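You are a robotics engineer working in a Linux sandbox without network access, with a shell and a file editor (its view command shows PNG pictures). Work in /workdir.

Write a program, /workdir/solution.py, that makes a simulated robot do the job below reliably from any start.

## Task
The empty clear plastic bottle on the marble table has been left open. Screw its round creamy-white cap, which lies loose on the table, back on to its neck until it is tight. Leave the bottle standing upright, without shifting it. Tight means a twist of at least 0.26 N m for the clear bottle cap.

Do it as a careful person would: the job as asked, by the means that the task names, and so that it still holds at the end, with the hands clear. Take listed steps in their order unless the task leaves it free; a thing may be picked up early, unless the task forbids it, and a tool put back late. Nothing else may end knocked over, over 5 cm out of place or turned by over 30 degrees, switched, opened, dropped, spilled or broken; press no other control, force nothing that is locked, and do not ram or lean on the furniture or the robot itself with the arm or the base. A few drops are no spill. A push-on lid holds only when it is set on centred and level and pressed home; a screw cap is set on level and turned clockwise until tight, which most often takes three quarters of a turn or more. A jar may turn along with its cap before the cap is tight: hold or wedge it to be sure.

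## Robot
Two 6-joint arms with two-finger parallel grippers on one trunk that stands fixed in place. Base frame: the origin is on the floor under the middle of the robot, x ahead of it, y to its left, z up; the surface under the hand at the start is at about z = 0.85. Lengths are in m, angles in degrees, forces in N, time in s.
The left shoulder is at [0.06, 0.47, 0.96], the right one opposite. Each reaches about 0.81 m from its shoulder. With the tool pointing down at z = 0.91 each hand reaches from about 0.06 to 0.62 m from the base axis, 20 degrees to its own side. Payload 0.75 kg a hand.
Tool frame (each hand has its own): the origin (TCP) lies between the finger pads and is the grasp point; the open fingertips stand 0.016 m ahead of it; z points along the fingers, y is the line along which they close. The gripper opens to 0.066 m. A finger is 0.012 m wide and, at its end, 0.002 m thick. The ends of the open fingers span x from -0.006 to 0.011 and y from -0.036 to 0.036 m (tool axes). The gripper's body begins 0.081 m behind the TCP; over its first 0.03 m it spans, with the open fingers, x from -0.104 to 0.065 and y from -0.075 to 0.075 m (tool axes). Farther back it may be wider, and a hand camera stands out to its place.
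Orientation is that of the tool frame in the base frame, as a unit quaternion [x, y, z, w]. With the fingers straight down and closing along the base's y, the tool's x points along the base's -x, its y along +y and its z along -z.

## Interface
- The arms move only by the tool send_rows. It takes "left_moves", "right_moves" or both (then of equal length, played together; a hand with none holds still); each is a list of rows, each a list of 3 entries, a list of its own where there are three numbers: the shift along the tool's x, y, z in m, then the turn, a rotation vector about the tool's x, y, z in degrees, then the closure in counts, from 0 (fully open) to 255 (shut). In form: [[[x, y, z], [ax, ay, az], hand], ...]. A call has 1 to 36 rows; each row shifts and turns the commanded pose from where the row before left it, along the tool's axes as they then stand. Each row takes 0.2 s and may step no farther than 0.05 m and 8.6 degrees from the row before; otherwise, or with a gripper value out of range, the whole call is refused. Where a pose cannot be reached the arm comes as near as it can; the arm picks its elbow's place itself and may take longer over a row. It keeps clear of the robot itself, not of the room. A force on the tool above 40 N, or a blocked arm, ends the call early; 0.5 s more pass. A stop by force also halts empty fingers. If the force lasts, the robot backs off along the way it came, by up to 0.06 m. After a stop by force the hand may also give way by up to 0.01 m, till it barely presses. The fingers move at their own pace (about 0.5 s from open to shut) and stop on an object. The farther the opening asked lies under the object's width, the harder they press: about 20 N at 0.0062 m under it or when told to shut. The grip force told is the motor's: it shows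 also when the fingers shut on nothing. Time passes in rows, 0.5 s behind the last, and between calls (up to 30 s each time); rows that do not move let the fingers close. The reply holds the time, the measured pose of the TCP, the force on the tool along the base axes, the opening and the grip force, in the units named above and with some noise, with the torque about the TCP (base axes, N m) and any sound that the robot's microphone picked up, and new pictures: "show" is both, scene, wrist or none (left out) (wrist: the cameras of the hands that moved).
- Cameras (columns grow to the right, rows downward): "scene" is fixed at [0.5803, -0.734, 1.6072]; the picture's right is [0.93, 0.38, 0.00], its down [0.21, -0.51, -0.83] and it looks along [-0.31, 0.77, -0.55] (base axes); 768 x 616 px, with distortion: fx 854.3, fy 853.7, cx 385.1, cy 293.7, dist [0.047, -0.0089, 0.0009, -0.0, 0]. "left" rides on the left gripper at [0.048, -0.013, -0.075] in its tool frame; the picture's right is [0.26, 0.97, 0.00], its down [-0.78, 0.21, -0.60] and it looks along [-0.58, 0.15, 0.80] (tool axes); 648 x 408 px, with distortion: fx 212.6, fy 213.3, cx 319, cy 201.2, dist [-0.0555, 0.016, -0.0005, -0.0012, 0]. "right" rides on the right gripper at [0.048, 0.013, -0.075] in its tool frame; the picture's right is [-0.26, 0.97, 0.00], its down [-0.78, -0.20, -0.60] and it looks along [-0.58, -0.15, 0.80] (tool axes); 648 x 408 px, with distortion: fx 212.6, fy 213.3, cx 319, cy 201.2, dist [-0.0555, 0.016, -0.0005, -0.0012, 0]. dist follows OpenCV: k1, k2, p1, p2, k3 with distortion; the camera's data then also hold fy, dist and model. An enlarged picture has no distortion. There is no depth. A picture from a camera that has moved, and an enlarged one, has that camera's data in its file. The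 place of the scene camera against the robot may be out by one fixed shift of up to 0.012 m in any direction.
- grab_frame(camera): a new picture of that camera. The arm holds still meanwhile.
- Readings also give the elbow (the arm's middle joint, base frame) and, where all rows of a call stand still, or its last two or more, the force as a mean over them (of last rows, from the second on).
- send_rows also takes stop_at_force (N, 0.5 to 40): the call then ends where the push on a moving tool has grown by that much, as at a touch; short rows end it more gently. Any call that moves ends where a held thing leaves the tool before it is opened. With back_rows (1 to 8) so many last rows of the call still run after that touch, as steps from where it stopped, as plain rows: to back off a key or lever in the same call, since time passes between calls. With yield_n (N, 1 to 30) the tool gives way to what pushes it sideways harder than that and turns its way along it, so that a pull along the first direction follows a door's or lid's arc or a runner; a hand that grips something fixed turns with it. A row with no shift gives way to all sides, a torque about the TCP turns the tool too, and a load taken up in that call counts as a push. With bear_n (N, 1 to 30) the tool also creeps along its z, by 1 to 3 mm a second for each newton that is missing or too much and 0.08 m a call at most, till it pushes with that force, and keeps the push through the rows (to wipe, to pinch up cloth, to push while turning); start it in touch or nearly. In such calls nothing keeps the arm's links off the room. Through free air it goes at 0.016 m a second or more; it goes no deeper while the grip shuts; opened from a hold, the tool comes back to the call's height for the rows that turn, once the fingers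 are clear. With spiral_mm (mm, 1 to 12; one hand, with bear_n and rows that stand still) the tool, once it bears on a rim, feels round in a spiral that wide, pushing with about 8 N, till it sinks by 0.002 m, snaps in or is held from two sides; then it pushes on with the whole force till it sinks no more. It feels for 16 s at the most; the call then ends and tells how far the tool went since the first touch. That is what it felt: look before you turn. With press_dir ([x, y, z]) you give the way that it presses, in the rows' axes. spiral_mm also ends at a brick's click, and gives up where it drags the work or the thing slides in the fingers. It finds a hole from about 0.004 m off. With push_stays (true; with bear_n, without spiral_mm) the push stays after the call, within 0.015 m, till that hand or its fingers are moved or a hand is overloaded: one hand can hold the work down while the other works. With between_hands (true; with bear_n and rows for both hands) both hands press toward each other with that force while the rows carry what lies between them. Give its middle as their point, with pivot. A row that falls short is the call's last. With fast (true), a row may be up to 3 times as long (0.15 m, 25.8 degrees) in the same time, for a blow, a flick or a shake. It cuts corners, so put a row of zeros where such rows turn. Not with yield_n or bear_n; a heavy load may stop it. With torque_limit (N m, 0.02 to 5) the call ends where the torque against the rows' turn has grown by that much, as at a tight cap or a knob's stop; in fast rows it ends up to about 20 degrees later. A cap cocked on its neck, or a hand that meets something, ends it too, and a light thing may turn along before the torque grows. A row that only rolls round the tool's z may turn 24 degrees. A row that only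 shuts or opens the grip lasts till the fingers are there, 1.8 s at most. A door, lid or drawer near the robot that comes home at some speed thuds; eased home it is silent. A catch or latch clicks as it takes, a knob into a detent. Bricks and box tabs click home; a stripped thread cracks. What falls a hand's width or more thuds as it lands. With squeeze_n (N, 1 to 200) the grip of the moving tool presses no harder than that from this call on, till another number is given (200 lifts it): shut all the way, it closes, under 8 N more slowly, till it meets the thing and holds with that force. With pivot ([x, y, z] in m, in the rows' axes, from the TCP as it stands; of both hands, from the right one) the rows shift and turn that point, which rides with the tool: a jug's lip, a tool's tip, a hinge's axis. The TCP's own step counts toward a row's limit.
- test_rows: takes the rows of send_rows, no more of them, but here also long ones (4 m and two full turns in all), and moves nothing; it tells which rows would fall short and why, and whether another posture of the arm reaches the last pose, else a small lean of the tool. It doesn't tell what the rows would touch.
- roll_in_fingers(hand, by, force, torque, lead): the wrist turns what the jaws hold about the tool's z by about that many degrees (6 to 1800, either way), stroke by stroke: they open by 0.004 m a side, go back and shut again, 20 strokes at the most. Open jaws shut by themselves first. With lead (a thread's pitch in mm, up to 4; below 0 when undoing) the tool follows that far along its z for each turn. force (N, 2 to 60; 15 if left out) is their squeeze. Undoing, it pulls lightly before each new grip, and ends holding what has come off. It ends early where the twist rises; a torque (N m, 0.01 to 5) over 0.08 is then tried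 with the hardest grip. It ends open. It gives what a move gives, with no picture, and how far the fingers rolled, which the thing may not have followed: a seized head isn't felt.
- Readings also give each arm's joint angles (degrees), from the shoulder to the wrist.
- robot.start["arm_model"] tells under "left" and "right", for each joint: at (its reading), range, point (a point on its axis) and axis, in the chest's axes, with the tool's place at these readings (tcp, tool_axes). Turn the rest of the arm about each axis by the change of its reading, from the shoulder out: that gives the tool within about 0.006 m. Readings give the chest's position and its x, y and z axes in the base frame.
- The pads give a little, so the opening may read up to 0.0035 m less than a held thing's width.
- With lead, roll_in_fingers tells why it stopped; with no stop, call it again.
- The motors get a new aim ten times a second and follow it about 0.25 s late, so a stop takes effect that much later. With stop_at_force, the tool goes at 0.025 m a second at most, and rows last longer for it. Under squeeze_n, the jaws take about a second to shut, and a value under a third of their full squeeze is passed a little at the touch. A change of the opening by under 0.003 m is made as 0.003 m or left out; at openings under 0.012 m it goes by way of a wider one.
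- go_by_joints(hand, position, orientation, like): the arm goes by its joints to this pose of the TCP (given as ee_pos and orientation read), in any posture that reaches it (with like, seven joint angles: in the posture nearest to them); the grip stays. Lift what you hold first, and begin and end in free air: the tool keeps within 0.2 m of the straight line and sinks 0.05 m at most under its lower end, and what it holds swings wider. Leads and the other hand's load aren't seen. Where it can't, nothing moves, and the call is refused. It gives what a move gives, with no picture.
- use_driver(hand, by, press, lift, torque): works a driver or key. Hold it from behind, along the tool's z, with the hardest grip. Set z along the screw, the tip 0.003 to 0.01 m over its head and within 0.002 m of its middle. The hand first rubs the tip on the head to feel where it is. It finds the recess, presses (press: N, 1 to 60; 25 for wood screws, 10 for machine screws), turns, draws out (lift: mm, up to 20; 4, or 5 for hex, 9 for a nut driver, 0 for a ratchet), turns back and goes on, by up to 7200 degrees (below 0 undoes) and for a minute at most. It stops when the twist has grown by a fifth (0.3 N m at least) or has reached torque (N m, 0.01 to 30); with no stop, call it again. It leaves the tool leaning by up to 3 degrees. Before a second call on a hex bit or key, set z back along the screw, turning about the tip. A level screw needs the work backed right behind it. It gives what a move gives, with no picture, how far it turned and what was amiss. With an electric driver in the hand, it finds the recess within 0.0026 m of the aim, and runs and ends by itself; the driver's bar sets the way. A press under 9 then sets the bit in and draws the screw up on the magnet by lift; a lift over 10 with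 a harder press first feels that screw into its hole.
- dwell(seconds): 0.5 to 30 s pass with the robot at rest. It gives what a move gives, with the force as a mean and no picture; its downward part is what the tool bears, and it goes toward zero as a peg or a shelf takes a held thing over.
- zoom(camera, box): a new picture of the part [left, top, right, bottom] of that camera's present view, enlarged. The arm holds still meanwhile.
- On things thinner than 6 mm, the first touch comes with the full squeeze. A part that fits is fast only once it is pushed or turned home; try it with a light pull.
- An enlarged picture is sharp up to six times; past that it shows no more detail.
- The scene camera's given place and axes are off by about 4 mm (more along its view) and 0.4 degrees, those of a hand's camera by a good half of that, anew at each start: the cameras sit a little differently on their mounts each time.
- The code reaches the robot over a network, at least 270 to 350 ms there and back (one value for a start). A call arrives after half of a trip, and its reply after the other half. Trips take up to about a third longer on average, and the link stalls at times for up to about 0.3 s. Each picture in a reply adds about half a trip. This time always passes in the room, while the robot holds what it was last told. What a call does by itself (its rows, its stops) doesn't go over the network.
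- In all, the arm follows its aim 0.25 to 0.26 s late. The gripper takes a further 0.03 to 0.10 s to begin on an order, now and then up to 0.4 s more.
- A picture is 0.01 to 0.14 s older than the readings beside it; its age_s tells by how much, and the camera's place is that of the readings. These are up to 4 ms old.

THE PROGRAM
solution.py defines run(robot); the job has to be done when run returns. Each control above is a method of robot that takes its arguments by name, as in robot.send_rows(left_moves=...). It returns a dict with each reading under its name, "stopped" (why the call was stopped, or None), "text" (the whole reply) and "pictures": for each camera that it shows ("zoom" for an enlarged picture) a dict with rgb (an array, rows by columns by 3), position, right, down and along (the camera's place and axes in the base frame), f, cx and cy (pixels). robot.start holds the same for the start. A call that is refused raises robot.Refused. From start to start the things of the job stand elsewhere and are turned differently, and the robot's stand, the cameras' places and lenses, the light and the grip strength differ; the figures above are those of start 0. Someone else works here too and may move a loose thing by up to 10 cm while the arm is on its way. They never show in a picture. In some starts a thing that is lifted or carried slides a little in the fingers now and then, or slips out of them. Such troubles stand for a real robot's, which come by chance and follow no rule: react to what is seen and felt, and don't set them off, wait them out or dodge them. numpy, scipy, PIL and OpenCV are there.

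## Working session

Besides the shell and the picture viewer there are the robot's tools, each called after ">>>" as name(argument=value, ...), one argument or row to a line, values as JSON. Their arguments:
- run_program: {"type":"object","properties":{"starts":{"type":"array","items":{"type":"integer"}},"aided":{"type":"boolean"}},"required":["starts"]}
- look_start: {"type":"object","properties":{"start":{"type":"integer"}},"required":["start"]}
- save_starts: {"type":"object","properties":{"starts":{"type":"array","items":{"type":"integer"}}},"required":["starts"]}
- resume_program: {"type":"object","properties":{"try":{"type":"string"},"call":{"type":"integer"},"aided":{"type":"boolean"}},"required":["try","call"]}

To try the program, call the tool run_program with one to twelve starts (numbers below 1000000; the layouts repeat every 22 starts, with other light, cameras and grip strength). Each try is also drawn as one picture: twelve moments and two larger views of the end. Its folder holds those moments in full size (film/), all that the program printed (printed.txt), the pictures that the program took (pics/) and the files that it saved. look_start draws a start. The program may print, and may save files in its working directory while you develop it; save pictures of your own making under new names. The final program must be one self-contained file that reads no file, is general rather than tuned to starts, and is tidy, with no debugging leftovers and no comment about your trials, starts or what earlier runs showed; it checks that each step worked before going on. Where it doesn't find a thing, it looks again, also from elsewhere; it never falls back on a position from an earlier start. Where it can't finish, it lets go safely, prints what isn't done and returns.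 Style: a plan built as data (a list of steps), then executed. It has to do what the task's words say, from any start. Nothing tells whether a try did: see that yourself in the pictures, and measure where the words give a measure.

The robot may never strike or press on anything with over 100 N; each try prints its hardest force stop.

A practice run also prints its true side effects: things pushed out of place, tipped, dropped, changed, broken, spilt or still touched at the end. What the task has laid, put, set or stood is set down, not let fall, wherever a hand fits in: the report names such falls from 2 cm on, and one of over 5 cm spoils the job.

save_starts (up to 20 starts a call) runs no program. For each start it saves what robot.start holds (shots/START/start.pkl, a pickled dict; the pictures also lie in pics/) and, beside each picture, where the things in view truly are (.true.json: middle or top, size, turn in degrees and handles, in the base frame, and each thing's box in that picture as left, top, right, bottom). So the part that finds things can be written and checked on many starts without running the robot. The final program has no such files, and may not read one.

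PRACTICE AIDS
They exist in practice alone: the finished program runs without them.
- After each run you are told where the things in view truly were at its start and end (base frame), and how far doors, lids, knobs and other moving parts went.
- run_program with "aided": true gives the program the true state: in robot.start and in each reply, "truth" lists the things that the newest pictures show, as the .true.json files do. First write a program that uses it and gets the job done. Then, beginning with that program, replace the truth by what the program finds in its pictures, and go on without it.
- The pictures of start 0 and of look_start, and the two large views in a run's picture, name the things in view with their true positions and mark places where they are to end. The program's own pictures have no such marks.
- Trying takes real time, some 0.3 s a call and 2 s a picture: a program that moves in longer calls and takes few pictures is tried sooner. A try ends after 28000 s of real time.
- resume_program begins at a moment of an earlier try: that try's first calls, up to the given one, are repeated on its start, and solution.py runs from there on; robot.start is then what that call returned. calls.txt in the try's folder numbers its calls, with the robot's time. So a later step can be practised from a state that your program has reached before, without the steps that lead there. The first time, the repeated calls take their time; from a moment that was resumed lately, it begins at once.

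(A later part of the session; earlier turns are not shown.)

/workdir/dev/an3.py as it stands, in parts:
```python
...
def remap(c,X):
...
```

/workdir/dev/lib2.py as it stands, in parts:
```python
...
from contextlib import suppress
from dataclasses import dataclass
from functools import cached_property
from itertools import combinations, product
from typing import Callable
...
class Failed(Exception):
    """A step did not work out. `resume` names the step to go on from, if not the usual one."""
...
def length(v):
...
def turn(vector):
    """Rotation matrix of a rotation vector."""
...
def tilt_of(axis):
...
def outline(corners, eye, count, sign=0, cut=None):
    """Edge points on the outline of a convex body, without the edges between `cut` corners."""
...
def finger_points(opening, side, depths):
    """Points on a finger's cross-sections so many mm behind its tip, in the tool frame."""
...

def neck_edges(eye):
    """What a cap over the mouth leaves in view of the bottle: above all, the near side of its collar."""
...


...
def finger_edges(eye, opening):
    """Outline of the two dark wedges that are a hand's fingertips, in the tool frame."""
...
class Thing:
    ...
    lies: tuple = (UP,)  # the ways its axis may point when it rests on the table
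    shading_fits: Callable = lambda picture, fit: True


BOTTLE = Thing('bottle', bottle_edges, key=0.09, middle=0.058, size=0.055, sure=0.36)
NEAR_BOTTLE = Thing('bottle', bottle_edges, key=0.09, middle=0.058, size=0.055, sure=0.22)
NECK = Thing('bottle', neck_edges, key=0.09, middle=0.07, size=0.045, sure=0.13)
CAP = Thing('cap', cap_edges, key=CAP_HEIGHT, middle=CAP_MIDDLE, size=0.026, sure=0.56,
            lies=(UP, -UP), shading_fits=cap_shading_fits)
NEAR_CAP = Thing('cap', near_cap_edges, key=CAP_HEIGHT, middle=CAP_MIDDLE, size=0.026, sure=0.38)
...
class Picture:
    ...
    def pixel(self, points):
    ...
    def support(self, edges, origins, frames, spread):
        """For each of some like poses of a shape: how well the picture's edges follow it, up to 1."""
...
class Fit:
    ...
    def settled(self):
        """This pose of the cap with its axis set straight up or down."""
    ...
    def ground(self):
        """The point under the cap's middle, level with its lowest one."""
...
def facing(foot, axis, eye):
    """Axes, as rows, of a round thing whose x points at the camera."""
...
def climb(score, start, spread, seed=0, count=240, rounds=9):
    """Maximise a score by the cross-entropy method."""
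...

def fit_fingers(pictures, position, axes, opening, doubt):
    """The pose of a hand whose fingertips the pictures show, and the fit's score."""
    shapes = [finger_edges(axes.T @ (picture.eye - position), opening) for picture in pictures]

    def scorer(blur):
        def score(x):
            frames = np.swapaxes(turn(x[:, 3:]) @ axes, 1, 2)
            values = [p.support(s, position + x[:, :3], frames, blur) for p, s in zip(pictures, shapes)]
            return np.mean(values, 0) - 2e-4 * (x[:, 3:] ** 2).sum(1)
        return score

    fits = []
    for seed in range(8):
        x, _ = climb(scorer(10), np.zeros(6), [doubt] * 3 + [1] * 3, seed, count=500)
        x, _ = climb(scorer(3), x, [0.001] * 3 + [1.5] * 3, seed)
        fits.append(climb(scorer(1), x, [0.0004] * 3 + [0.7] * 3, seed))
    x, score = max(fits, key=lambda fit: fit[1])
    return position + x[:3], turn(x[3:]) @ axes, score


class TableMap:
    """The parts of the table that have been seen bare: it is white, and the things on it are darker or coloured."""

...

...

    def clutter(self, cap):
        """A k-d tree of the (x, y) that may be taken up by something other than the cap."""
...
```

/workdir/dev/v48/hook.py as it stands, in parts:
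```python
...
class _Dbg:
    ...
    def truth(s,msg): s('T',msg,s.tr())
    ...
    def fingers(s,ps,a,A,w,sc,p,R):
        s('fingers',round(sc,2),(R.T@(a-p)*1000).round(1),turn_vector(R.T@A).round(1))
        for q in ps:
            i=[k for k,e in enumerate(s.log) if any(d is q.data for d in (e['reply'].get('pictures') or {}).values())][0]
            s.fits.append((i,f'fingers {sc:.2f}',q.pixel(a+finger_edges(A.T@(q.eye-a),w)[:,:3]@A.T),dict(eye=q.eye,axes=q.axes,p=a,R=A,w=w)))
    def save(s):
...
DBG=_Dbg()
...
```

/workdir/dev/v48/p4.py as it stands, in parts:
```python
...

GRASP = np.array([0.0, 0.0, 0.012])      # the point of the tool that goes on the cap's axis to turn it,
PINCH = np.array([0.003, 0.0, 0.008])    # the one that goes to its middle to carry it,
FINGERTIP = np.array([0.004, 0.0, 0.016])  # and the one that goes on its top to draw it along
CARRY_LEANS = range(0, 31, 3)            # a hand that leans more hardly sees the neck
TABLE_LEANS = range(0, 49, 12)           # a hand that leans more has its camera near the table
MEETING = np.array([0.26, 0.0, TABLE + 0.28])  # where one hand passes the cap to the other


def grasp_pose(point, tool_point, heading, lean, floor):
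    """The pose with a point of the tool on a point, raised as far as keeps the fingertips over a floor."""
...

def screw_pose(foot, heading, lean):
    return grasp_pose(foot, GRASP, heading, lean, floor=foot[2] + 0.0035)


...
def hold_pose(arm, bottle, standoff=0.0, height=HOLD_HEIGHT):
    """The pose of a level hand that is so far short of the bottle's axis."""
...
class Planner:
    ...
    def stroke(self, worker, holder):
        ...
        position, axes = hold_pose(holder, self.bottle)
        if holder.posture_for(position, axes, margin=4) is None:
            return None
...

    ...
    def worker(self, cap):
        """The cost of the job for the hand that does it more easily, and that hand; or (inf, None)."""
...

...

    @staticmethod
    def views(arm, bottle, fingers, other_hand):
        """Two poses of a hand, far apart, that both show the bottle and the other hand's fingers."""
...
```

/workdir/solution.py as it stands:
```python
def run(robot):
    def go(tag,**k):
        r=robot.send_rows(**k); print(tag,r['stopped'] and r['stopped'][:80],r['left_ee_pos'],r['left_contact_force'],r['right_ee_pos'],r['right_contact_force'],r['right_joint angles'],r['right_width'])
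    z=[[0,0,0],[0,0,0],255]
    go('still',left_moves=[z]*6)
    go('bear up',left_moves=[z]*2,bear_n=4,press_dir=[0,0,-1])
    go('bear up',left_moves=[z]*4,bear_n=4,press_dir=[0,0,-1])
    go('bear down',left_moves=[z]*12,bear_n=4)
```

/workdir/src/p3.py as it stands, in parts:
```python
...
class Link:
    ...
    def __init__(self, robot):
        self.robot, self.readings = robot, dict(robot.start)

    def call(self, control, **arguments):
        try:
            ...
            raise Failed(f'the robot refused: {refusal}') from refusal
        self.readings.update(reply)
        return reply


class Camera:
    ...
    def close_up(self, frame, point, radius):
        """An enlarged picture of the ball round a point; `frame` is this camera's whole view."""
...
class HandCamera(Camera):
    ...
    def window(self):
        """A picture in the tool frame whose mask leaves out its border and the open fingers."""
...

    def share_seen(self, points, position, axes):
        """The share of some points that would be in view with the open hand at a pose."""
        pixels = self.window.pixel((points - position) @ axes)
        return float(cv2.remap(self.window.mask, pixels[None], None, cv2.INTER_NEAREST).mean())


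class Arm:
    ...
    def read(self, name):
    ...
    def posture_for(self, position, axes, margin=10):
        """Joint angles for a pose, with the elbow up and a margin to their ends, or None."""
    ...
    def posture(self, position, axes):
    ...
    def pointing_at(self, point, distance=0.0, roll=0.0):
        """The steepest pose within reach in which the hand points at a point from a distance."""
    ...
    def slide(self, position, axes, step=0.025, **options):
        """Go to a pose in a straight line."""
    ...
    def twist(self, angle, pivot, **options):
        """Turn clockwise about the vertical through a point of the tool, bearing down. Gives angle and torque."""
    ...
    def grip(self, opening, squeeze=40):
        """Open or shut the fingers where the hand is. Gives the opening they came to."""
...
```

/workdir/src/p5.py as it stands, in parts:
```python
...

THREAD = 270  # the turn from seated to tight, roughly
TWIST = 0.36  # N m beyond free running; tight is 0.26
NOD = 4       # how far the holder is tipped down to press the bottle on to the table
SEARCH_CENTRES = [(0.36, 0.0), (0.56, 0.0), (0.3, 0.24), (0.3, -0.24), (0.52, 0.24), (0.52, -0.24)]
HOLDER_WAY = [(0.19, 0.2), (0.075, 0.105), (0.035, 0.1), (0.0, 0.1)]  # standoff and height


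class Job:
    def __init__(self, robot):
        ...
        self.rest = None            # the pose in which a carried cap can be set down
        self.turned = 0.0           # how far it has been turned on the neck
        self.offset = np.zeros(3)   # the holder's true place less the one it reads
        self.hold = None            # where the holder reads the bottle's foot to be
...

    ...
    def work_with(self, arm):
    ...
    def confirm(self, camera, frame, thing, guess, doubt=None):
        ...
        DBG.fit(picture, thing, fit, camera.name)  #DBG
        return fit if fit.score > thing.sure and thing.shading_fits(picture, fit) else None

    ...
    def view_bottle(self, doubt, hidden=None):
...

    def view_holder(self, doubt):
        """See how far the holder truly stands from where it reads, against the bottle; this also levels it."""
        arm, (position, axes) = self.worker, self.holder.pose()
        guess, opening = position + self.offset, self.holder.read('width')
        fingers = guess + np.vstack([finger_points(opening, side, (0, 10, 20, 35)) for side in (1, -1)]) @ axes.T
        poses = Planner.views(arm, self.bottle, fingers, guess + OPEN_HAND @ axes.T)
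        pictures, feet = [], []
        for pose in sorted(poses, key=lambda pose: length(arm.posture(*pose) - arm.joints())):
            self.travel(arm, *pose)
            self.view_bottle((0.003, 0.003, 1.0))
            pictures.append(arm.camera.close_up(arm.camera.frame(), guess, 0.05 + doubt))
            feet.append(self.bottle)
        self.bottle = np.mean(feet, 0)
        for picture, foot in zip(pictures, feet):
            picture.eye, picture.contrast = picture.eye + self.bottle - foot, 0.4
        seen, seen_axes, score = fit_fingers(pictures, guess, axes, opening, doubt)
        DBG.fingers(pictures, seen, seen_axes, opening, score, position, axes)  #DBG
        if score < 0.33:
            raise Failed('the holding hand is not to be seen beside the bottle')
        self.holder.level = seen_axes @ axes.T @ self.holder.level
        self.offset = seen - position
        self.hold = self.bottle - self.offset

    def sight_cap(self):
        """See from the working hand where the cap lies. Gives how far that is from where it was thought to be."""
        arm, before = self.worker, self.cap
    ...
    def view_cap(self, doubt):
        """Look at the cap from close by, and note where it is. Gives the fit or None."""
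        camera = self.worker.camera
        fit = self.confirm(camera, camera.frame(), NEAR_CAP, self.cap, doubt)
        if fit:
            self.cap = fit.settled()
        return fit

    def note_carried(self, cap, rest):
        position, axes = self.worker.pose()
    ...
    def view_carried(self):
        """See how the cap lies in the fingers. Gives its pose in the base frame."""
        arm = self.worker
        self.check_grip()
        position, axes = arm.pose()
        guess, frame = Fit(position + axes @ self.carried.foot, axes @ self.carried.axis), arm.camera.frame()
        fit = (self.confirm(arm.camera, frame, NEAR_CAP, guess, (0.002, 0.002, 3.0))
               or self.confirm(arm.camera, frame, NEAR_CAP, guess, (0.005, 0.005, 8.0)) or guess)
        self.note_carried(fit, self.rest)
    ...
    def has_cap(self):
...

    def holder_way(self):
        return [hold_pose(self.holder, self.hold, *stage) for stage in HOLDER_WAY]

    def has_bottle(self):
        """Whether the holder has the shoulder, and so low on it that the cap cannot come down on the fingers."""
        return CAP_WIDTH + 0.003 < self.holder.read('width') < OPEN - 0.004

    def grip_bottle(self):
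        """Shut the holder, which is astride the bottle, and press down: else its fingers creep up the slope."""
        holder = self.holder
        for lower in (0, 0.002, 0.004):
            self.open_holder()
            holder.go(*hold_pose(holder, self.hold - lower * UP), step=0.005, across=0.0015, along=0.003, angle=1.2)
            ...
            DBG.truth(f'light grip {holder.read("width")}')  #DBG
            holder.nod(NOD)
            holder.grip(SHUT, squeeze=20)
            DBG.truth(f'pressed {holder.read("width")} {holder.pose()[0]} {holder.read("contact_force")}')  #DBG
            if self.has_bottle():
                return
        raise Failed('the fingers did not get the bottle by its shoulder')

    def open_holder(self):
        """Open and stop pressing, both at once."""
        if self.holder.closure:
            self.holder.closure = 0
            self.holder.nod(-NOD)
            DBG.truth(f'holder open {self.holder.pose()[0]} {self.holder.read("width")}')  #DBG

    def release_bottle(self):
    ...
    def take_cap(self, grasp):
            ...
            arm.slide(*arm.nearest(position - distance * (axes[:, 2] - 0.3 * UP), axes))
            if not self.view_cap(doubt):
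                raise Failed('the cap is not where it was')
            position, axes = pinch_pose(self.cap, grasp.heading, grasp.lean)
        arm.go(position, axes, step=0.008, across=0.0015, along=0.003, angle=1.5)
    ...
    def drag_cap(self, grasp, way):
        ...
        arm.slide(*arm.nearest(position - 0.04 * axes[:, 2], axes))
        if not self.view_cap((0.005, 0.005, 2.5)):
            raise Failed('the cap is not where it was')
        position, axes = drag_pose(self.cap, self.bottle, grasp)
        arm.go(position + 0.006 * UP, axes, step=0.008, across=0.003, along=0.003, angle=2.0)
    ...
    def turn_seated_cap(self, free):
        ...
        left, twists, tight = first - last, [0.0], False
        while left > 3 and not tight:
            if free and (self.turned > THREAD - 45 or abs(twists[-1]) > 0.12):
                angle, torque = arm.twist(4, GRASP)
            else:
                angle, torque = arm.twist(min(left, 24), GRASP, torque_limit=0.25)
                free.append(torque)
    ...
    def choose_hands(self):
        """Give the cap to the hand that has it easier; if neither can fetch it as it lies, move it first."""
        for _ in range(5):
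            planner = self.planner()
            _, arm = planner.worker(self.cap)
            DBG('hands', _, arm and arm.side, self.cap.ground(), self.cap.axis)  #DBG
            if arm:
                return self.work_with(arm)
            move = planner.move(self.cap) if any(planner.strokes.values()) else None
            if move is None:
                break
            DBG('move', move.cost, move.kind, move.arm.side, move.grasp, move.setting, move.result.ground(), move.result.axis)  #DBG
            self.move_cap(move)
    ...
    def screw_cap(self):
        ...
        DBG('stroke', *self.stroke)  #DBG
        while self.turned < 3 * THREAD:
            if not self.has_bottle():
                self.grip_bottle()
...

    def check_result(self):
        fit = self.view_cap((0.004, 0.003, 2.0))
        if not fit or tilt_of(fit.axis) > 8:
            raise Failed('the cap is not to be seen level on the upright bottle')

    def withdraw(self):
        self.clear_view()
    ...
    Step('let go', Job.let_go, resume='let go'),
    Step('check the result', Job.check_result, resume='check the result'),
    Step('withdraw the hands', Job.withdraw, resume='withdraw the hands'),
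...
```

View /workdir/view/a.png

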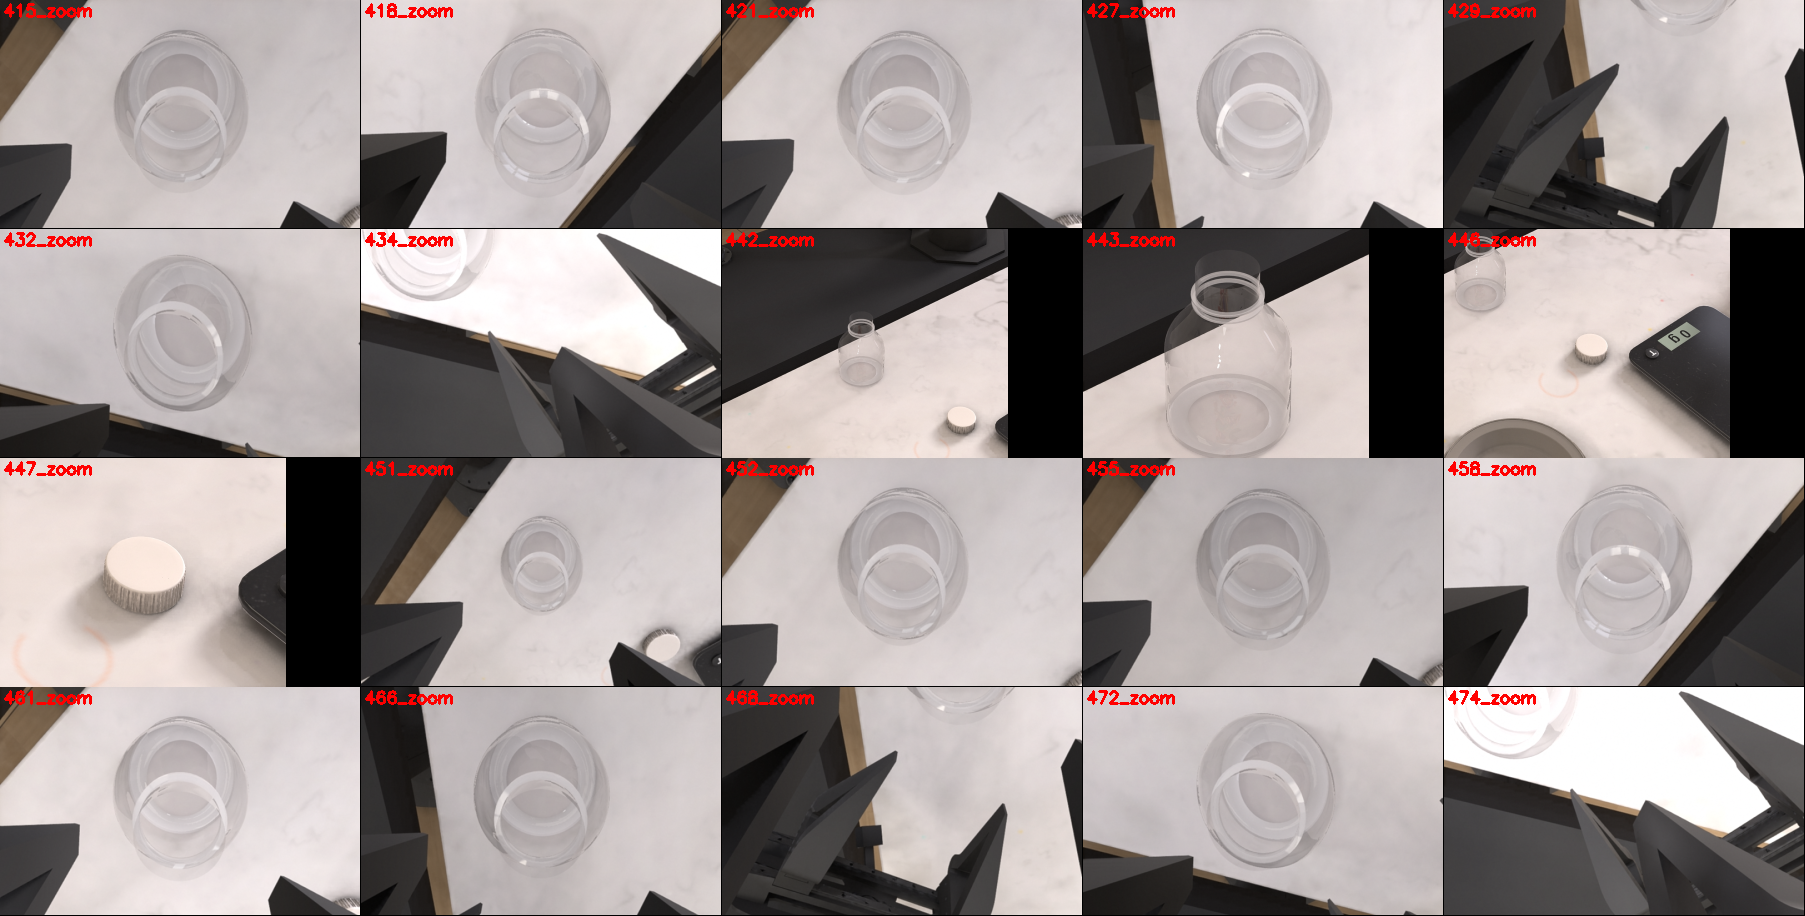

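```bash
cd /workdir && mkdir -p dev/v58 && cp src/*.py dev/v58/ && python - <<'E'
import re
def sub(f,a,b,n=1):
    s=open(f).read(); assert s.count(a)>=1,(f,a); assert n==0 or s.count(a)==n,(f,a,s.count(a)); open(f,'w').write(s.replace(a,b))
p1,p2,p3,p4,p5=(f'src/p{i}.py' for i in range(1,6))
sub(p1,'from itertools import combinations, product','from itertools import product')
# ---- perception
sub(p2,'''def neck_edges(eye):''','''def bottle_outline_shows(picture, fit):
    """Whether the bottle's body is there as well: its rings alone also fit the cap."""
    frame = facing(fit.foot, fit.axis, picture.eye)
    edges = outline(BOTTLE_BODY, frame @ (picture.eye - fit.foot), 64)
    return picture.support(edges, fit.foot[None], frame, 0.5)[0] > 0.2


def neck_edges(eye):''')
sub(p2,'''    shading_fits: Callable = lambda picture, fit: True''','''    plausible: Callable = lambda picture, fit: True''')
sub(p2,'''size=0.055, sure=0.36)''','''size=0.055, sure=0.36, plausible=bottle_outline_shows)''')
sub(p2,'''NEAR_BOTTLE = Thing('bottle', bottle_edges, key=0.09, middle=0.058, size=0.055, sure=0.22)''','''NEAR_BOTTLE = replace(BOTTLE, sure=0.22)''')
sub(p1,'from dataclasses import dataclass','from dataclasses import dataclass, replace')
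sub(p2,'shading_fits=cap_shading_fits','plausible=cap_shading_fits')
sub(p5,'thing.shading_fits(','thing.plausible(')
s=open(p2).read(); a=s.index('def fit_fingers'); b=s.index('class TableMap')
open(p2,'w').write(s[:a]+'''def fit_fingers(pictures, position, axes, opening, doubt):
    """The pose of a hand whose fingertips the pictures show, and how well each picture bears it out."""
    shapes = [finger_edges(axes.T @ (picture.eye - position), opening) for picture in pictures]

    def supports(x, blur):
        frames = np.swapaxes(turn(x[:, 3:]) @ axes, 1, 2)
        return np.array([p.support(s, position + x[:, :3], frames, blur) for p, s in zip(pictures, shapes)])

    def scorer(blur):
        return lambda x: supports(x, blur).mean(0) - 2e-4 * (x[:, 3:] ** 2).sum(1)

    fits = []
    for seed in range(8):
        x, _ = climb(scorer(10), np.zeros(6), [doubt] * 3 + [1] * 3, seed, count=500)
        x, _ = climb(scorer(3), x, [0.001] * 3 + [1.5] * 3, seed)
        fits.append(climb(scorer(1), x, [0.0004] * 3 + [0.7] * 3, seed))
    x, _ = max(fits, key=lambda fit: fit[1])
    return position + x[:3], turn(x[3:]) @ axes, supports(x[None], 1)[:, 0]


'''+s[b:])
# ---- robot
sub(p3,'''        self.robot, self.readings = robot, dict(robot.start)
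''','''        self.robot, self.readings = robot, dict(robot.start)
        self.pressing = False  # whether a hand at rest still presses; a stop of either hand ends that
''')
sub(p3,'''        self.readings.update(reply)
''','''        self.readings.update(reply)
        self.pressing = self.pressing and not reply.get('stopped')
''')
sub(p3,'''    def share_seen(self, points, position, axes):
        """The share of some points that would be in view with the open hand at a pose."""
        pixels = self.window.pixel((points - position) @ axes)
        return float(cv2.remap(self.window.mask, pixels[None], None, cv2.INTER_NEAREST).mean())''','''    def would_see(self, points, position, axes):
        """Which of some points would be in view with the open hand at a pose."""
        pixels = self.window.pixel((points - position) @ axes)
        return cv2.remap(self.window.mask, pixels[None], None, cv2.INTER_NEAREST)[0]''')
# ---- planning
sub(p4,'''GRASP = np.array([0.0, 0.0, 0.012])      # the point of the tool that goes on the cap's axis to turn it,
PINCH = np.array([0.003, 0.0, 0.008])    # the one that goes to its middle to carry it,
FINGERTIP = np.array([0.004, 0.0, 0.016])  # and the one that goes on its top to draw it along
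CARRY_LEANS = range(0, 31, 3)            # a hand that leans more hardly sees the neck
TABLE_LEANS = range(0, 49, 12)           # a hand that leans more has its camera near the table
MEETING = np.array([0.26, 0.0, TABLE + 0.28])  # where one hand passes the cap to the other
''','''HUB = np.array([0.0, 0.0, 0.012])              # the point of the tool that goes on the cap's axis to roll it,
PINCH = np.array([0.003, 0.0, 0.008])          # the one that goes there to carry it or to swing it round,
FINGERTIP = np.array([0.004, 0.0, 0.016])      # and the one that goes on its top to draw it along
CARRY_LEANS = range(0, 31, 3)                  # a hand that leans more hardly sees the neck
TABLE_LEANS = range(0, 49, 12)                 # a hand that leans more has its camera near the table
MEETING = np.array([0.26, 0.0, TABLE + 0.28])  # where one hand passes the cap to the other
''')
sub(p4,'''def screw_pose(foot, heading, lean):
    return grasp_pose(foot, GRASP, heading, lean, floor=foot[2] + 0.0035)''','''def screw_point(lean):
    return PINCH if lean else HUB


def screw_pose(foot, heading, lean):
    return grasp_pose(foot, screw_point(lean), heading, lean, floor=foot[2] + 0.0035)''')
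sub(p4,"if holder.posture_for(position, axes, margin=4) is None:","if holder.posture_for(position, holder.level @ axes, margin=4) is None:")
s=open(p4).read(); a=s.index('    @staticmethod\n    def views')
open(p4,'w').write(s[:a]+'''    def views(self, arm, fingers, other_hand):
        """Poses of a hand, far apart, that show the bottle and, against the bare table, the other hand's fingers."""
        obstacle, towards, views = cKDTree(other_hand), (fingers.mean(0) - self.bottle) * FLAT, []
        for share, height, roll in product((0, 0.3, 0.6), (0.17, 0.2), range(-165, 166, 15)):
            pose = position, axes = arm.pointing_at(self.bottle + height * UP + share * towards, roll=roll)
            if gap(obstacle, position + OPEN_HAND @ axes.T) > 0.025:
                eye = position + axes @ arm.camera.window.eye
                behind = eye + (fingers - eye) * (eye[2] - TABLE) / (eye[2] - fingers[:, 2:])
                contrast = np.clip(self.clutter.query(behind[:, :2])[0] / 0.02, 0.4, 1)
                seen = np.mean(contrast * arm.camera.would_see(fingers, *pose))
                seen += np.mean(arm.camera.would_see(self.bottle + BOTTLE_SKIN, *pose))
                views.append((seen - 3 * height, eye, pose))
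        eyes = []
        for _ in views[:4]:
            _, eye, pose = max(views, key=lambda v: v[0] + 10 * min([0.07] + [length(v[1] - eye) for eye in eyes]))
            DBG('view', round(_, 2), eye - self.bottle)  #DBG
            eyes.append(eye)
            yield pose


''')
# ---- job
s=open(p5).read(); a=s.index('    def view_holder'); b=s.index('    def sight_cap')
open(p5,'w').write(s[:a]+'''    def view_holder(self, doubt):
        """See how far the holder truly stands from where it reads, against the bottle; this also levels it."""
        arm, (position, axes), bottle = self.worker, self.holder.pose(), self.bottle
        guess, opening = position + self.offset, self.holder.read('width')
        fingers = guess + np.vstack([finger_points(opening, side, (0, 10, 20, 35)) for side in (1, -1)]) @ axes.T
        pictures, feet = [], []
        for pose in self.planner().views(arm, fingers, guess + OPEN_HAND @ axes.T):
            self.travel(arm, *pose)
            self.view_bottle((0.003, 0.003, 1.0))
            picture = arm.camera.close_up(arm.camera.frame(), guess, 0.05 + doubt)
            picture.eye, picture.contrast = picture.eye + bottle - self.bottle, 0.4
            pictures.append(picture)
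            feet.append(self.bottle)
            if len(pictures) > 1:
                seen, seen_axes, scores = fit_fingers(pictures, guess, axes, opening, doubt)
                DBG.fingers(pictures, seen, seen_axes, opening, scores, position, axes)  #DBG
                if np.sort(scores)[-2] > (0.4 if len(pictures) < 4 else 0.25):
                    self.bottle = np.mean(feet, 0)
                    self.holder.level = seen_axes @ axes.T @ self.holder.level
                    self.offset = seen + self.bottle - bottle - position
                    self.hold = self.bottle - self.offset
                    return
        raise Failed('the holding hand is not to be seen beside the bottle')

'''+s[b:])
sub(p5,'''THREAD = 270  # the turn from seated to tight, roughly
TWIST = 0.36  # N m beyond free running; tight is 0.26
NOD = 4       # how far the holder is tipped down to press the bottle on to the table
''','''THREAD = 270      # the turn from seated to tight, roughly
TWIST = 0.36      # N m beyond free running; tight is 0.26
NOD = 4           # how far the holder is tipped down to press the bottle on to the table
SHOULDER = 0.053  # the bottle's width where it is held
AWKWARD = 60      # the planner's cost from which it may pay to move the cap first
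''')
sub(p5,'''HOLDER_WAY = [(0.19, 0.2), (0.075, 0.105), (0.035, 0.1), (0.0, 0.1)]  # standoff and height''','''HOLDER_ENTRY, HOLDER_WAY = (0.19, 0.2), [(0.075, 0.105), (0.035, 0.1), (0.0, 0.1)]  # standoff and height''')
sub(p5,'''        self.turned = 0.0           # how far it has been turned on the neck
''','''        self.moved = False          # whether the cap has been taken to a better place, or that was tried
        self.turned = 0.0           # how far it has been turned on the neck
''')
sub(p5,'''    def holder_way(self):
        return [hold_pose(self.holder, self.hold, *stage) for stage in HOLDER_WAY]
''','''    def holder_way(self):
        """The holder's way in. It starts by the motors' readings, so that the arm always comes in one posture."""
        position, axes = hold_pose(self.holder, self.bottle, *HOLDER_ENTRY)
        return [(position, self.holder.level @ axes)] + [hold_pose(self.holder, self.hold, *stage) for stage in HOLDER_WAY]
''')
sub(p5,'''        """Whether the holder has the shoulder, and so low on it that the cap cannot come down on the fingers."""
        return CAP_WIDTH + 0.003 < self.holder.read('width') < OPEN - 0.004''','''        """Whether the holder presses on the shoulder, and so low on it that the cap cannot come down on the fingers."""
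        return self.link.pressing and CAP_WIDTH + 0.003 < self.holder.read('width') < OPEN - 0.004''')
sub(p5,'''        holder = self.holder
        for lower in (0, 0.002, 0.004):
''','''        holder, lower = self.holder, 0.0
        for _ in range(3):
''')
sub(p5,'''            holder.nod(NOD)
            holder.grip(SHUT, squeeze=20)
''','''            self.link.pressing = True
            holder.nod(NOD)
            width = holder.grip(SHUT, squeeze=20)
''')
sub(p5,'''                return
        raise Failed('the fingers did not get the bottle by its shoulder')''','''                return
            lower += np.clip(0.75 * (SHOULDER - width), -0.003, 0.005)
        raise Failed('the fingers did not get the bottle by its shoulder')''')
sub(p5,'''        if self.holder.closure:
            self.holder.closure = 0
            self.holder.nod(-NOD)
            DBG.truth(f'holder open {self.holder.pose()[0]} {self.holder.read("width")}')  #DBG
''','''        if self.link.pressing:
            self.holder.closure, self.link.pressing = 0, False
            self.holder.nod(-NOD)
            DBG.truth(f'holder open {self.holder.pose()[0]} {self.holder.read("width")}')  #DBG
        elif self.holder.closure:
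            self.holder.grip(OPEN)
            DBG.truth(f'holder open {self.holder.pose()[0]} {self.holder.read("width")}')  #DBG
''')
sub(p5,'''        arm = self.worker
        arm.slide(*screw_pose(self.cap.foot + 0.016 * UP, heading, lean))
        fit = self.view_cap((0.002, 0.002, 2.0))
        if not fit or tilt_of(fit.axis) > 8:
            raise Failed('the cap does not sit level on the neck')
''','''        arm, before = self.worker, self.cap.foot
        arm.slide(*screw_pose(before + 0.016 * UP, heading, lean))
        self.view_seated_cap()
        if self.turned:  # the holder keeps the bottle between its fingers, but along them it may slide
            ahead = self.holder.pose()[1][:, 2] * FLAT
            self.hold = self.hold + ahead * (ahead @ (self.cap.foot - before))
''')
sub(p5,'''    def note_carried(self''','''    def view_seated_cap(self):
        """See the cap level on the neck, and note where it is."""
        camera = self.worker.camera
        for doubt in (0.005, 0.01):
            fit = self.confirm(camera, camera.frame(), NEAR_CAP, self.cap, (doubt, doubt, 2.0))
            if fit and tilt_of(fit.axis) < 8:
                self.cap = fit.settled()
                return
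        raise Failed('the cap is not to be seen level on the upright bottle')

    def note_carried(self''')
sub(p5,'''    def check_result(self):
        fit = self.view_cap((0.004, 0.003, 2.0))
        if not fit or tilt_of(fit.axis) > 8:
            raise Failed('the cap is not to be seen level on the upright bottle')

''','')
sub(p5,"Job.check_result","Job.view_seated_cap")
sub(p5,'''        """Look at the cap from close by, and note where it is. Gives the fit or None."""
        camera = self.worker.camera
        fit = self.confirm(camera, camera.frame(), NEAR_CAP, self.cap, doubt)
        if fit:
            self.cap = fit.settled()
        return fit
''','''        """Look at the cap on the table from close by, and note where it is."""
        camera = self.worker.camera
        fit = self.confirm(camera, camera.frame(), NEAR_CAP, self.cap, doubt)
        if not fit:
            raise Failed('the cap is not where it was')
        self.cap = fit.settled()
''')
sub(p5,'''            if not self.view_cap(doubt):
                raise Failed('the cap is not where it was')
''','''            self.view_cap(doubt)
''')
sub(p5,'''        if not self.view_cap((0.005, 0.005, 2.5)):
            raise Failed('the cap is not where it was')
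''','''        self.view_cap((0.005, 0.005, 2.5))
''')
sub(p5,"while left > 3 and not tight:","while left > 3 and not tight and self.link.pressing and self.has_cap():")
sub(p5,"arm.twist(4, GRASP)","arm.twist(4, screw_point(lean))")
sub(p5,"arm.twist(min(left, 24), GRASP, torque_limit=0.25)","arm.twist(min(left, 24), screw_point(lean), torque_limit=0.25)")
sub(p5,"        while self.turned < 3 * THREAD:\n","        for _ in range(12):\n")
sub(p5,'''        for _ in range(5):
            position, axes = self.carry_pose(self.bottle + (MOUTH + 0.004) * UP)
''','''        for _ in range(5):
            if not self.has_bottle():
                self.grip_bottle()
            position, axes = self.carry_pose(self.bottle + (MOUTH + 0.004) * UP)
''')
sub(p5,'''        """Give the cap to the hand that has it easier; if neither can fetch it as it lies, move it first."""
        for _ in range(5):
            planner = self.planner()
            _, arm = planner.worker(self.cap)
            DBG('hands', _, arm and arm.side, self.cap.ground(), self.cap.axis)  #DBG
            if arm:
                return self.work_with(arm)
            move = planner.move(self.cap) if any(planner.strokes.values()) else None
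            if move is None:
                break
''','''        """Give the cap to the hand that has it easier; if it lies badly for both, move it first."""
        for _ in range(5):
            planner = self.planner()
            cost, arm = planner.worker(self.cap)
            DBG('hands', cost, arm and arm.side, self.cap.ground(), self.cap.axis)  #DBG
            if arm and (self.moved or cost < AWKWARD):
                return self.work_with(arm)
            move = planner.move(self.cap) if any(planner.strokes.values()) else None
            if arm and (move is None or move.cost > cost):
                return self.work_with(arm)
            if move is None:
                break
            self.moved = True
''')
sub('src/hook.py',"s('fingers',round(sc,2),","s('fingers',round(float(np.sort(sc)[-2]),2),sc.round(2),")
sub('src/hook.py',"f'fingers {sc:.2f}'","f'fingers {sc[ps.index(q)]:.2f}'")
E
dev/final; cat dev/mc.py | head -50; grep -n "fingers\|Fthe" dev/sm.py
```

```text
once: ['run']
1564 lines; longest 129
from dv import *
import json
for f in 'p1 p2 p3 p4 p5'.split(): exec(open(f'src/{f}.py').read())
class D:
    def __call__(s,*a): s.last=a
DBG=D()
class R: pass
lay={};st={}
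for d in sorted(glob.glob('shots/*'),key=lambda d:int(d.split('/')[1])):
    n=int(d.split('/')[1]); T=json.load(open(d+'/pics/000_scene.true.json')); T=T if isinstance(T,list) else T.get('things',T)
    g={o['name']:np.array(o['centre']) for o in T}; lay.setdefault(n%22,(g['clear bottle']*[1,1,0]+[0,0,.85],g['clear bottle cap']*[1,1,0]+[0,0,.85])); st.setdefault(n%22,d)
rng=np.random.default_rng(int(sys.argv[1]))
def mkjob(n):
    r=R(); r.start=pickle.load(open(st[n]+'/start.pkl','rb')); job=Job(r); data=r.start['pictures']['scene']
    job.table.add(Picture(data,np.array(data['position']),np.array([data['right'],data['down'],data['along']])))
    return job
def go(job,b,c,axis=UP):
    job.bottle,job.cap=b,resting(c,axis); p=job.planner(); x,arm=p.worker(job.cap)
    if arm: g=p.fetch(arm,job.cap); return 'direct',round(x),arm.side,np.round(p.strokes[arm]).tolist(),np.round([g.cost,g.heading,g.lean]).tolist()
    if not any(p.strokes.values()): return ('unreachable',)
    m=p.move(job.cap)
    if m is None: return ('none',)
    return (m.kind,round(m.cost),m.arm.side,m.result.ground()[:2],m.result.axis,*[np.round([g.cost,g.heading,g.lean,g.roll]).tolist() for g in(m.grasp,m.setting) if g])
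if __name__=='__main__':
  if sys.argv[1]=='0':
    for n in sorted(lay): t=time.time(); job=mkjob(n); print(n,lay[n][0][:2],lay[n][1][:2],job.table.bare.sum(),go(job,*lay[n]),round(time.time()-t,1))
  else:
    N=0;bad=[];costs=[]
    while N<int(sys.argv[2]):
        n=rng.integers(22); b,c=[v.copy() for v in lay[n]]; a=rng.uniform(0,6.283); v=rng.uniform(.06,.1)*np.array([np.cos(a),np.sin(a),0]); k=int(rng.random()<.85)
        if k: b+=v
        else: c+=v
        if length(b-c)<0.07 or b[0]<0.25 or b[0]>0.47 or c[0]>0.54: continue
        N+=1; t=time.time(); x=go(mkjob(n),b,c)
        if x[0]!='direct': print(n,k,b[:2],c[:2],round(length(b-c),3),x,round(time.time()-t,1))
        else: costs.append(x[1])
    print(np.percentile(costs,[10,50,75,90,99]))
11:        if ' fingers ' in l: o.append('F'+w[2])
```

```bash
cd /workdir; wc -l src/*.py solution.py; cat dev/mk; cat dev/final; cat src/p4*.py
```

```text
    52 src/hook.py
    95 src/p1.py
   348 src/p2.py
   311 src/p3.py
   202 src/p4.py
   651 src/p5.py
     4 src/x1.py
    14 src/x10.py
    16 src/x2.py
    32 src/x3.py
    17 src/x4.py
    20 src/x5.py
    22 src/x6.py
    16 src/x7.py
    14 src/x8.py
    22 src/x9.py
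  1563 solution.py
  3399 total
#!/bin/bash
cd /workdir; cat src/p1.py src/p2.py src/p3.py src/p4.py src/p5.py src/hook.py src/${1}.py > solution.py; python -c "import ast;ast.parse(open('solution.py').read())" && wc -l solution.py
#!/bin/bash
cd /workdir; cat src/p1.py src/p2.py src/p3.py src/p4.py src/p5.py | grep -v '#DBG$' > solution.py
python - <<'P'
import ast,re
s=open('solution.py').read(); t=ast.parse(s); assert 'DBG' not in s
names=set()
for n in ast.walk(t):
    if isinstance(n,(ast.FunctionDef,ast.ClassDef)): names.add(n.name)
    if isinstance(n,ast.Name) and isinstance(n.ctx,ast.Store): names.add(n.id)
    if isinstance(n,ast.Attribute) and isinstance(n.ctx,ast.Store): names.add(n.attr)
    if isinstance(n,ast.alias): names.add(n.asname or n.name)
print('once:',[n for n in names if len(re.findall(r'\b'+n+r'\b',s))<2])
for f in ast.walk(t):
    if isinstance(f,ast.FunctionDef):
        st={n.id for n in ast.walk(f) if isinstance(n,ast.Name) and isinstance(n.ctx,ast.Store)}|{a.arg for a in f.args.args}
        ld={n.id for n in ast.walk(f) if isinstance(n,ast.Name) and isinstance(n.ctx,ast.Load)}
        if st-ld-{'_','self'}: print('unused',f.name,st-ld-{'_','self'})
print(len(s.split('\n')),'lines; longest',max(map(len,s.split('\n'))))
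P
# ---------------------------------------------------------------- planning

HUB = np.array([0.0, 0.0, 0.012])              # the point of the tool that goes on the cap's axis to roll it,
PINCH = np.array([0.003, 0.0, 0.008])          # the one that goes there to carry it or to swing it round,
FINGERTIP = np.array([0.004, 0.0, 0.016])      # and the one that goes on its top to draw it along
CARRY_LEANS = range(0, 31, 3)                  # a hand that leans more hardly sees the neck
TABLE_LEANS = range(0, 49, 12)                 # a hand that leans more has its camera near the table
MEETING = np.array([0.26, 0.0, TABLE + 0.28])  # where one hand passes the cap to the other


def grasp_pose(point, tool_point, heading, lean, floor):
    """The pose with a point of the tool on a point, raised as far as keeps the fingertips over a floor."""
    axes = hand_axes(heading, lean)
    position = point - axes @ tool_point
    lowest = min(position[2] + axes[2] @ [x, 0, 0.016] for x in (-0.001, 0.011))
    return position + max(floor - lowest, 0) * UP, axes


def pinch_pose(cap, heading, lean):
    return grasp_pose(cap.at(CAP_MIDDLE), PINCH, heading, lean, floor=cap.ground()[2] + 0.006)


def screw_point(lean):
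    return PINCH if lean else HUB


def screw_pose(foot, heading, lean):
    return grasp_pose(foot, screw_point(lean), heading, lean, floor=foot[2] + 0.0035)


def drag_pose(cap, bottle, grasp):
    """The pose with the fingertips on the cap's top, on the side away from the bottle."""
    axes = hand_axes(grasp.heading, grasp.lean, grasp.roll)
    return cap.ground() + CAP_HEIGHT * UP + 0.007 * unit((cap.foot - bottle) * FLAT) - axes @ FINGERTIP, axes


def hold_pose(arm, bottle, standoff=0.0, height=HOLD_HEIGHT):
    """The pose of a level hand that is so far short of the bottle's axis."""
    heading = arm.heading(bottle)
    return bottle + height * UP - standoff * direction(heading), hand_axes(heading, 88)


def lookout(arm, bottle, lean):
    """Where a carried cap leaves the hand's camera a view of the bottle."""
    return bottle + (MOUTH + 0.03) * UP + (0.025 - 0.001 * lean) * direction(arm.heading(bottle))


def roll_range(arm):
    """The rolls that keep a hand's camera mount away from the other hand's side."""
    return (-165, -5) if arm.side == 'left' else (5, 165)


@dataclass(order=True)
class Grasp:
    cost: float
    heading: float
    lean: float
    roll: float = 0.0


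@dataclass
class Move:
    """A way to bring the cap to a better place or lie: 'drag', 'carry', or 'pass' from hand to hand."""
    cost: float
    kind: str
    arm: Arm
    grasp: Grasp
    result: Fit
    setting: Grasp = None


class Planner:
    """Finds grasps and strokes within the arms' reach that keep clear of the bottle, the clutter and each other."""

    def __init__(self, arms, bottle, clutter):
        self.arms, self.bottle, self.clutter = arms, bottle, clutter
        self.skin = cKDTree(bottle + BOTTLE_SKIN)
        self.strokes = {worker: self.stroke(worker, holder) for worker, holder in (arms, arms[::-1])}

    def stroke(self, worker, holder):
        """Lean, and first and last heading, of a stroke: a roll, or a leaning hand's swing round the neck."""
        position, axes = hold_pose(holder, self.bottle)
        if holder.posture_for(position, holder.level @ axes, margin=4) is None:
            return None
        holding = cKDTree(position + OPEN_HAND @ axes.T)
        seat, heading = self.bottle + CAP_SEAT * UP, worker.heading(self.bottle)
        away = 1 if worker.side == 'left' else -1
        swings = [(lean, *sorted((away * start, away * (start + 50)))) for lean in range(6, 50, 2) for start in (0, 10, 20)]
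        for lean, first, last in [(0, *roll_range(worker)), *swings]:
            poses = [screw_pose(seat, heading - swivel, lean) for swivel in np.linspace(first, last, 9)]
            if all(worker.reaches(at + 0.016 * UP, axes) for at, axes in poses):
                if lean == 0 or min(gap(holding, at + PALM @ axes.T) for at, axes in poses) > 0.012:
                    return lean, heading - first, heading - last
        return None

    def crowding(self, points):
        """A cost for coming near the bottle or low over clutter; infinite for touching the bottle."""
        room = gap(self.skin, points)
        low = points[points[:, 2] < TABLE + 0.07, :2]
        over_clutter = (self.clutter.query(low, distance_upper_bound=0.01)[0] < 0.01).sum()
        return np.inf if room < 0.008 else 2000 * max(0.024 - room, 0) + over_clutter / 2

    def grasp(self, arm, cap, leans):
        """The best grasp of a cap on the table, or None."""
        straight, best = arm.heading(cap.foot), None
        for plain in sorted(Grasp(lean + abs(swivel) / 8, straight + swivel, lean)
                            for swivel, lean in product(range(-160, 161, 10), leans)):
            if best and best.cost <= plain.cost:
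                break
            position, axes = pinch_pose(cap, plain.heading, plain.lean)
            way_in = [position - back * axes[:, 2] for back in (0, 0.03)]
            if all(arm.reaches(at, axes) for at in way_in):
                cost = plain.cost + self.crowding(np.vstack([at + OPEN_HAND @ axes.T for at in way_in]))
                if cost < (best.cost if best else np.inf) and arm.posture_for(position, axes) is not None:
                    best = Grasp(cost, plain.heading, plain.lean)
        return best

    def fetch(self, arm, cap):
        """The best grasp of an upright cap in which a hand can also set it on and screw it down, or None."""
        if cap.upended() or self.strokes[arm] is None:
            return None
        heading = arm.heading(self.bottle)
        leans = [lean for lean in CARRY_LEANS
                 if arm.reaches(*pinch_pose(Fit(lookout(arm, self.bottle, lean), UP), heading, lean))]
        return self.grasp(arm, cap, leans)

    def worker(self, cap):
        """The cost of the job for the hand that does it more easily, and that hand; or (inf, None)."""
        costs = [(grasp.cost + 1.5 * self.strokes[arm][0] + 10 * bool(self.strokes[arm][0]), arm)
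                 for arm in self.arms if (grasp := self.fetch(arm, cap))]
        return min(costs, key=lambda pair: pair[0], default=(np.inf, None))

    def free_places(self, cap):
        """Places on bare table, at some distance from the bottle, with the cost of the job from each."""
        places = np.array([[x, y, TABLE] for x in np.arange(0.2, 0.6, 0.02) for y in np.arange(-0.36, 0.37, 0.02)])
        room = np.minimum(self.clutter.query(places[:, :2])[0], np.linalg.norm(places - self.bottle, axis=1) - 0.06)
        chosen = []
        for place in places[np.argsort(-room)][:(room > 0.05).sum()]:
            if all(length(place - other) > 0.05 for other in chosen):
                chosen.append(place)
        costs = [self.worker(Fit(place, UP))[0] + 30 * length(place - cap.ground()) for place in chosen]
        return [(place, cost) for place, cost in zip(chosen, costs) if cost < np.inf]

    def carries(self, cap):
        """Ways to pinch the cap and set it down upright in a better place; an upended one changes hands for that."""
        places = self.free_places(cap)
        for arm, other in (self.arms, self.arms[::-1]):
            grasps = [grasp for lean in TABLE_LEANS if (grasp := self.grasp(arm, cap, [lean]))]
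            for (place, worth), lean in product(places if grasps else [], TABLE_LEANS):
                setting = self.grasp(other if cap.upended() else arm, Fit(place, UP), [lean])
                for grasp in grasps if setting else []:
                    tilt = lean if cap.upended() else lean - grasp.lean
                    if abs(tilt) < 40:
                        axis = turn(setting.heading * UP) @ turn([0, -tilt, 0]) @ UP
                        cost = grasp.cost + setting.cost / 2 + worth + 2 * abs(tilt)
                        yield Move(cost, 'pass' if cap.upended() else 'carry', arm, grasp, resting(place, axis), setting)

    def drags(self, cap):
        """Ways to draw the cap away from the bottle, with the shut fingertips on its top."""
        away = bearing(cap.foot - self.bottle)
        ends = [resting(cap.ground() + 0.06 * direction(away + swerve), cap.axis) for swerve in range(-90, 91, 15)]
        ends = [(end, min(self.worker(end)[0], 200) - 300 * length(end.foot - self.bottle))
                for end in ends if self.clutter.query(end.foot[:2])[0] > 0.035]
        for arm, swivel, lean, roll in product(self.arms, range(-60, 61, 20), range(0, 41, 5), range(-150, 151, 15)):
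            grasp = Grasp(lean + abs(roll) / 20, arm.heading(cap.foot) + swivel, lean, roll)
            position, axes = drag_pose(cap, self.bottle, grasp)
            body = position + SHUT_HAND @ axes.T
            if (arm.reaches(position + 0.02 * UP, axes) and body[:len(PALM), 2].min() > TABLE + 0.025
                    and self.crowding(body) < np.inf and arm.posture_for(position, axes, margin=25) is not None):
                for end, worth in ends:
                    way = end.foot - cap.foot
                    if arm.reaches(position + way, axes):
                        cost = 60 + grasp.cost + max(self.crowding(body + k * way) for k in (0, 0.5, 1)) + worth
                        yield Move(cost, 'drag', arm, grasp, end)

    def move(self, cap):
        """The best move of a cap that cannot be fetched as it lies, or None."""
        moves = list(self.carries(cap))
        if length(cap.ground() - self.bottle) < 0.11:
            moves += self.drags(cap)
        return min((move for move in moves if move.cost < np.inf), key=lambda move: move.cost, default=None)

    def views(self, arm, fingers, other_hand):
        """Poses of a hand, far apart, that show the bottle and, against the bare table, the other hand's fingers."""
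        obstacle, towards, views = cKDTree(other_hand), (fingers.mean(0) - self.bottle) * FLAT, []
        for share, height, roll in product((0, 0.3, 0.6), (0.17, 0.2), range(-165, 166, 15)):
            pose = position, axes = arm.pointing_at(self.bottle + height * UP + share * towards, roll=roll)
            if gap(obstacle, position + OPEN_HAND @ axes.T) > 0.025:
                eye = position + axes @ arm.camera.window.eye
                behind = eye + (fingers - eye) * (eye[2] - TABLE) / (eye[2] - fingers[:, 2:])
                contrast = np.clip(self.clutter.query(behind[:, :2])[0] / 0.02, 0.4, 1)
                seen = np.mean(contrast * arm.camera.would_see(fingers, *pose))
                seen += np.mean(arm.camera.would_see(self.bottle + BOTTLE_SKIN, *pose))
                views.append((seen - 3 * height, eye, pose))
        eyes = []
        for _ in views[:4]:
            _, eye, pose = max(views, key=lambda v: v[0] + 10 * min([0.07] + [length(v[1] - eye) for eye in eyes]))
            DBG('view', round(_, 2), eye - self.bottle)  #DBG
            eyes.append(eye)
            yield pose
```

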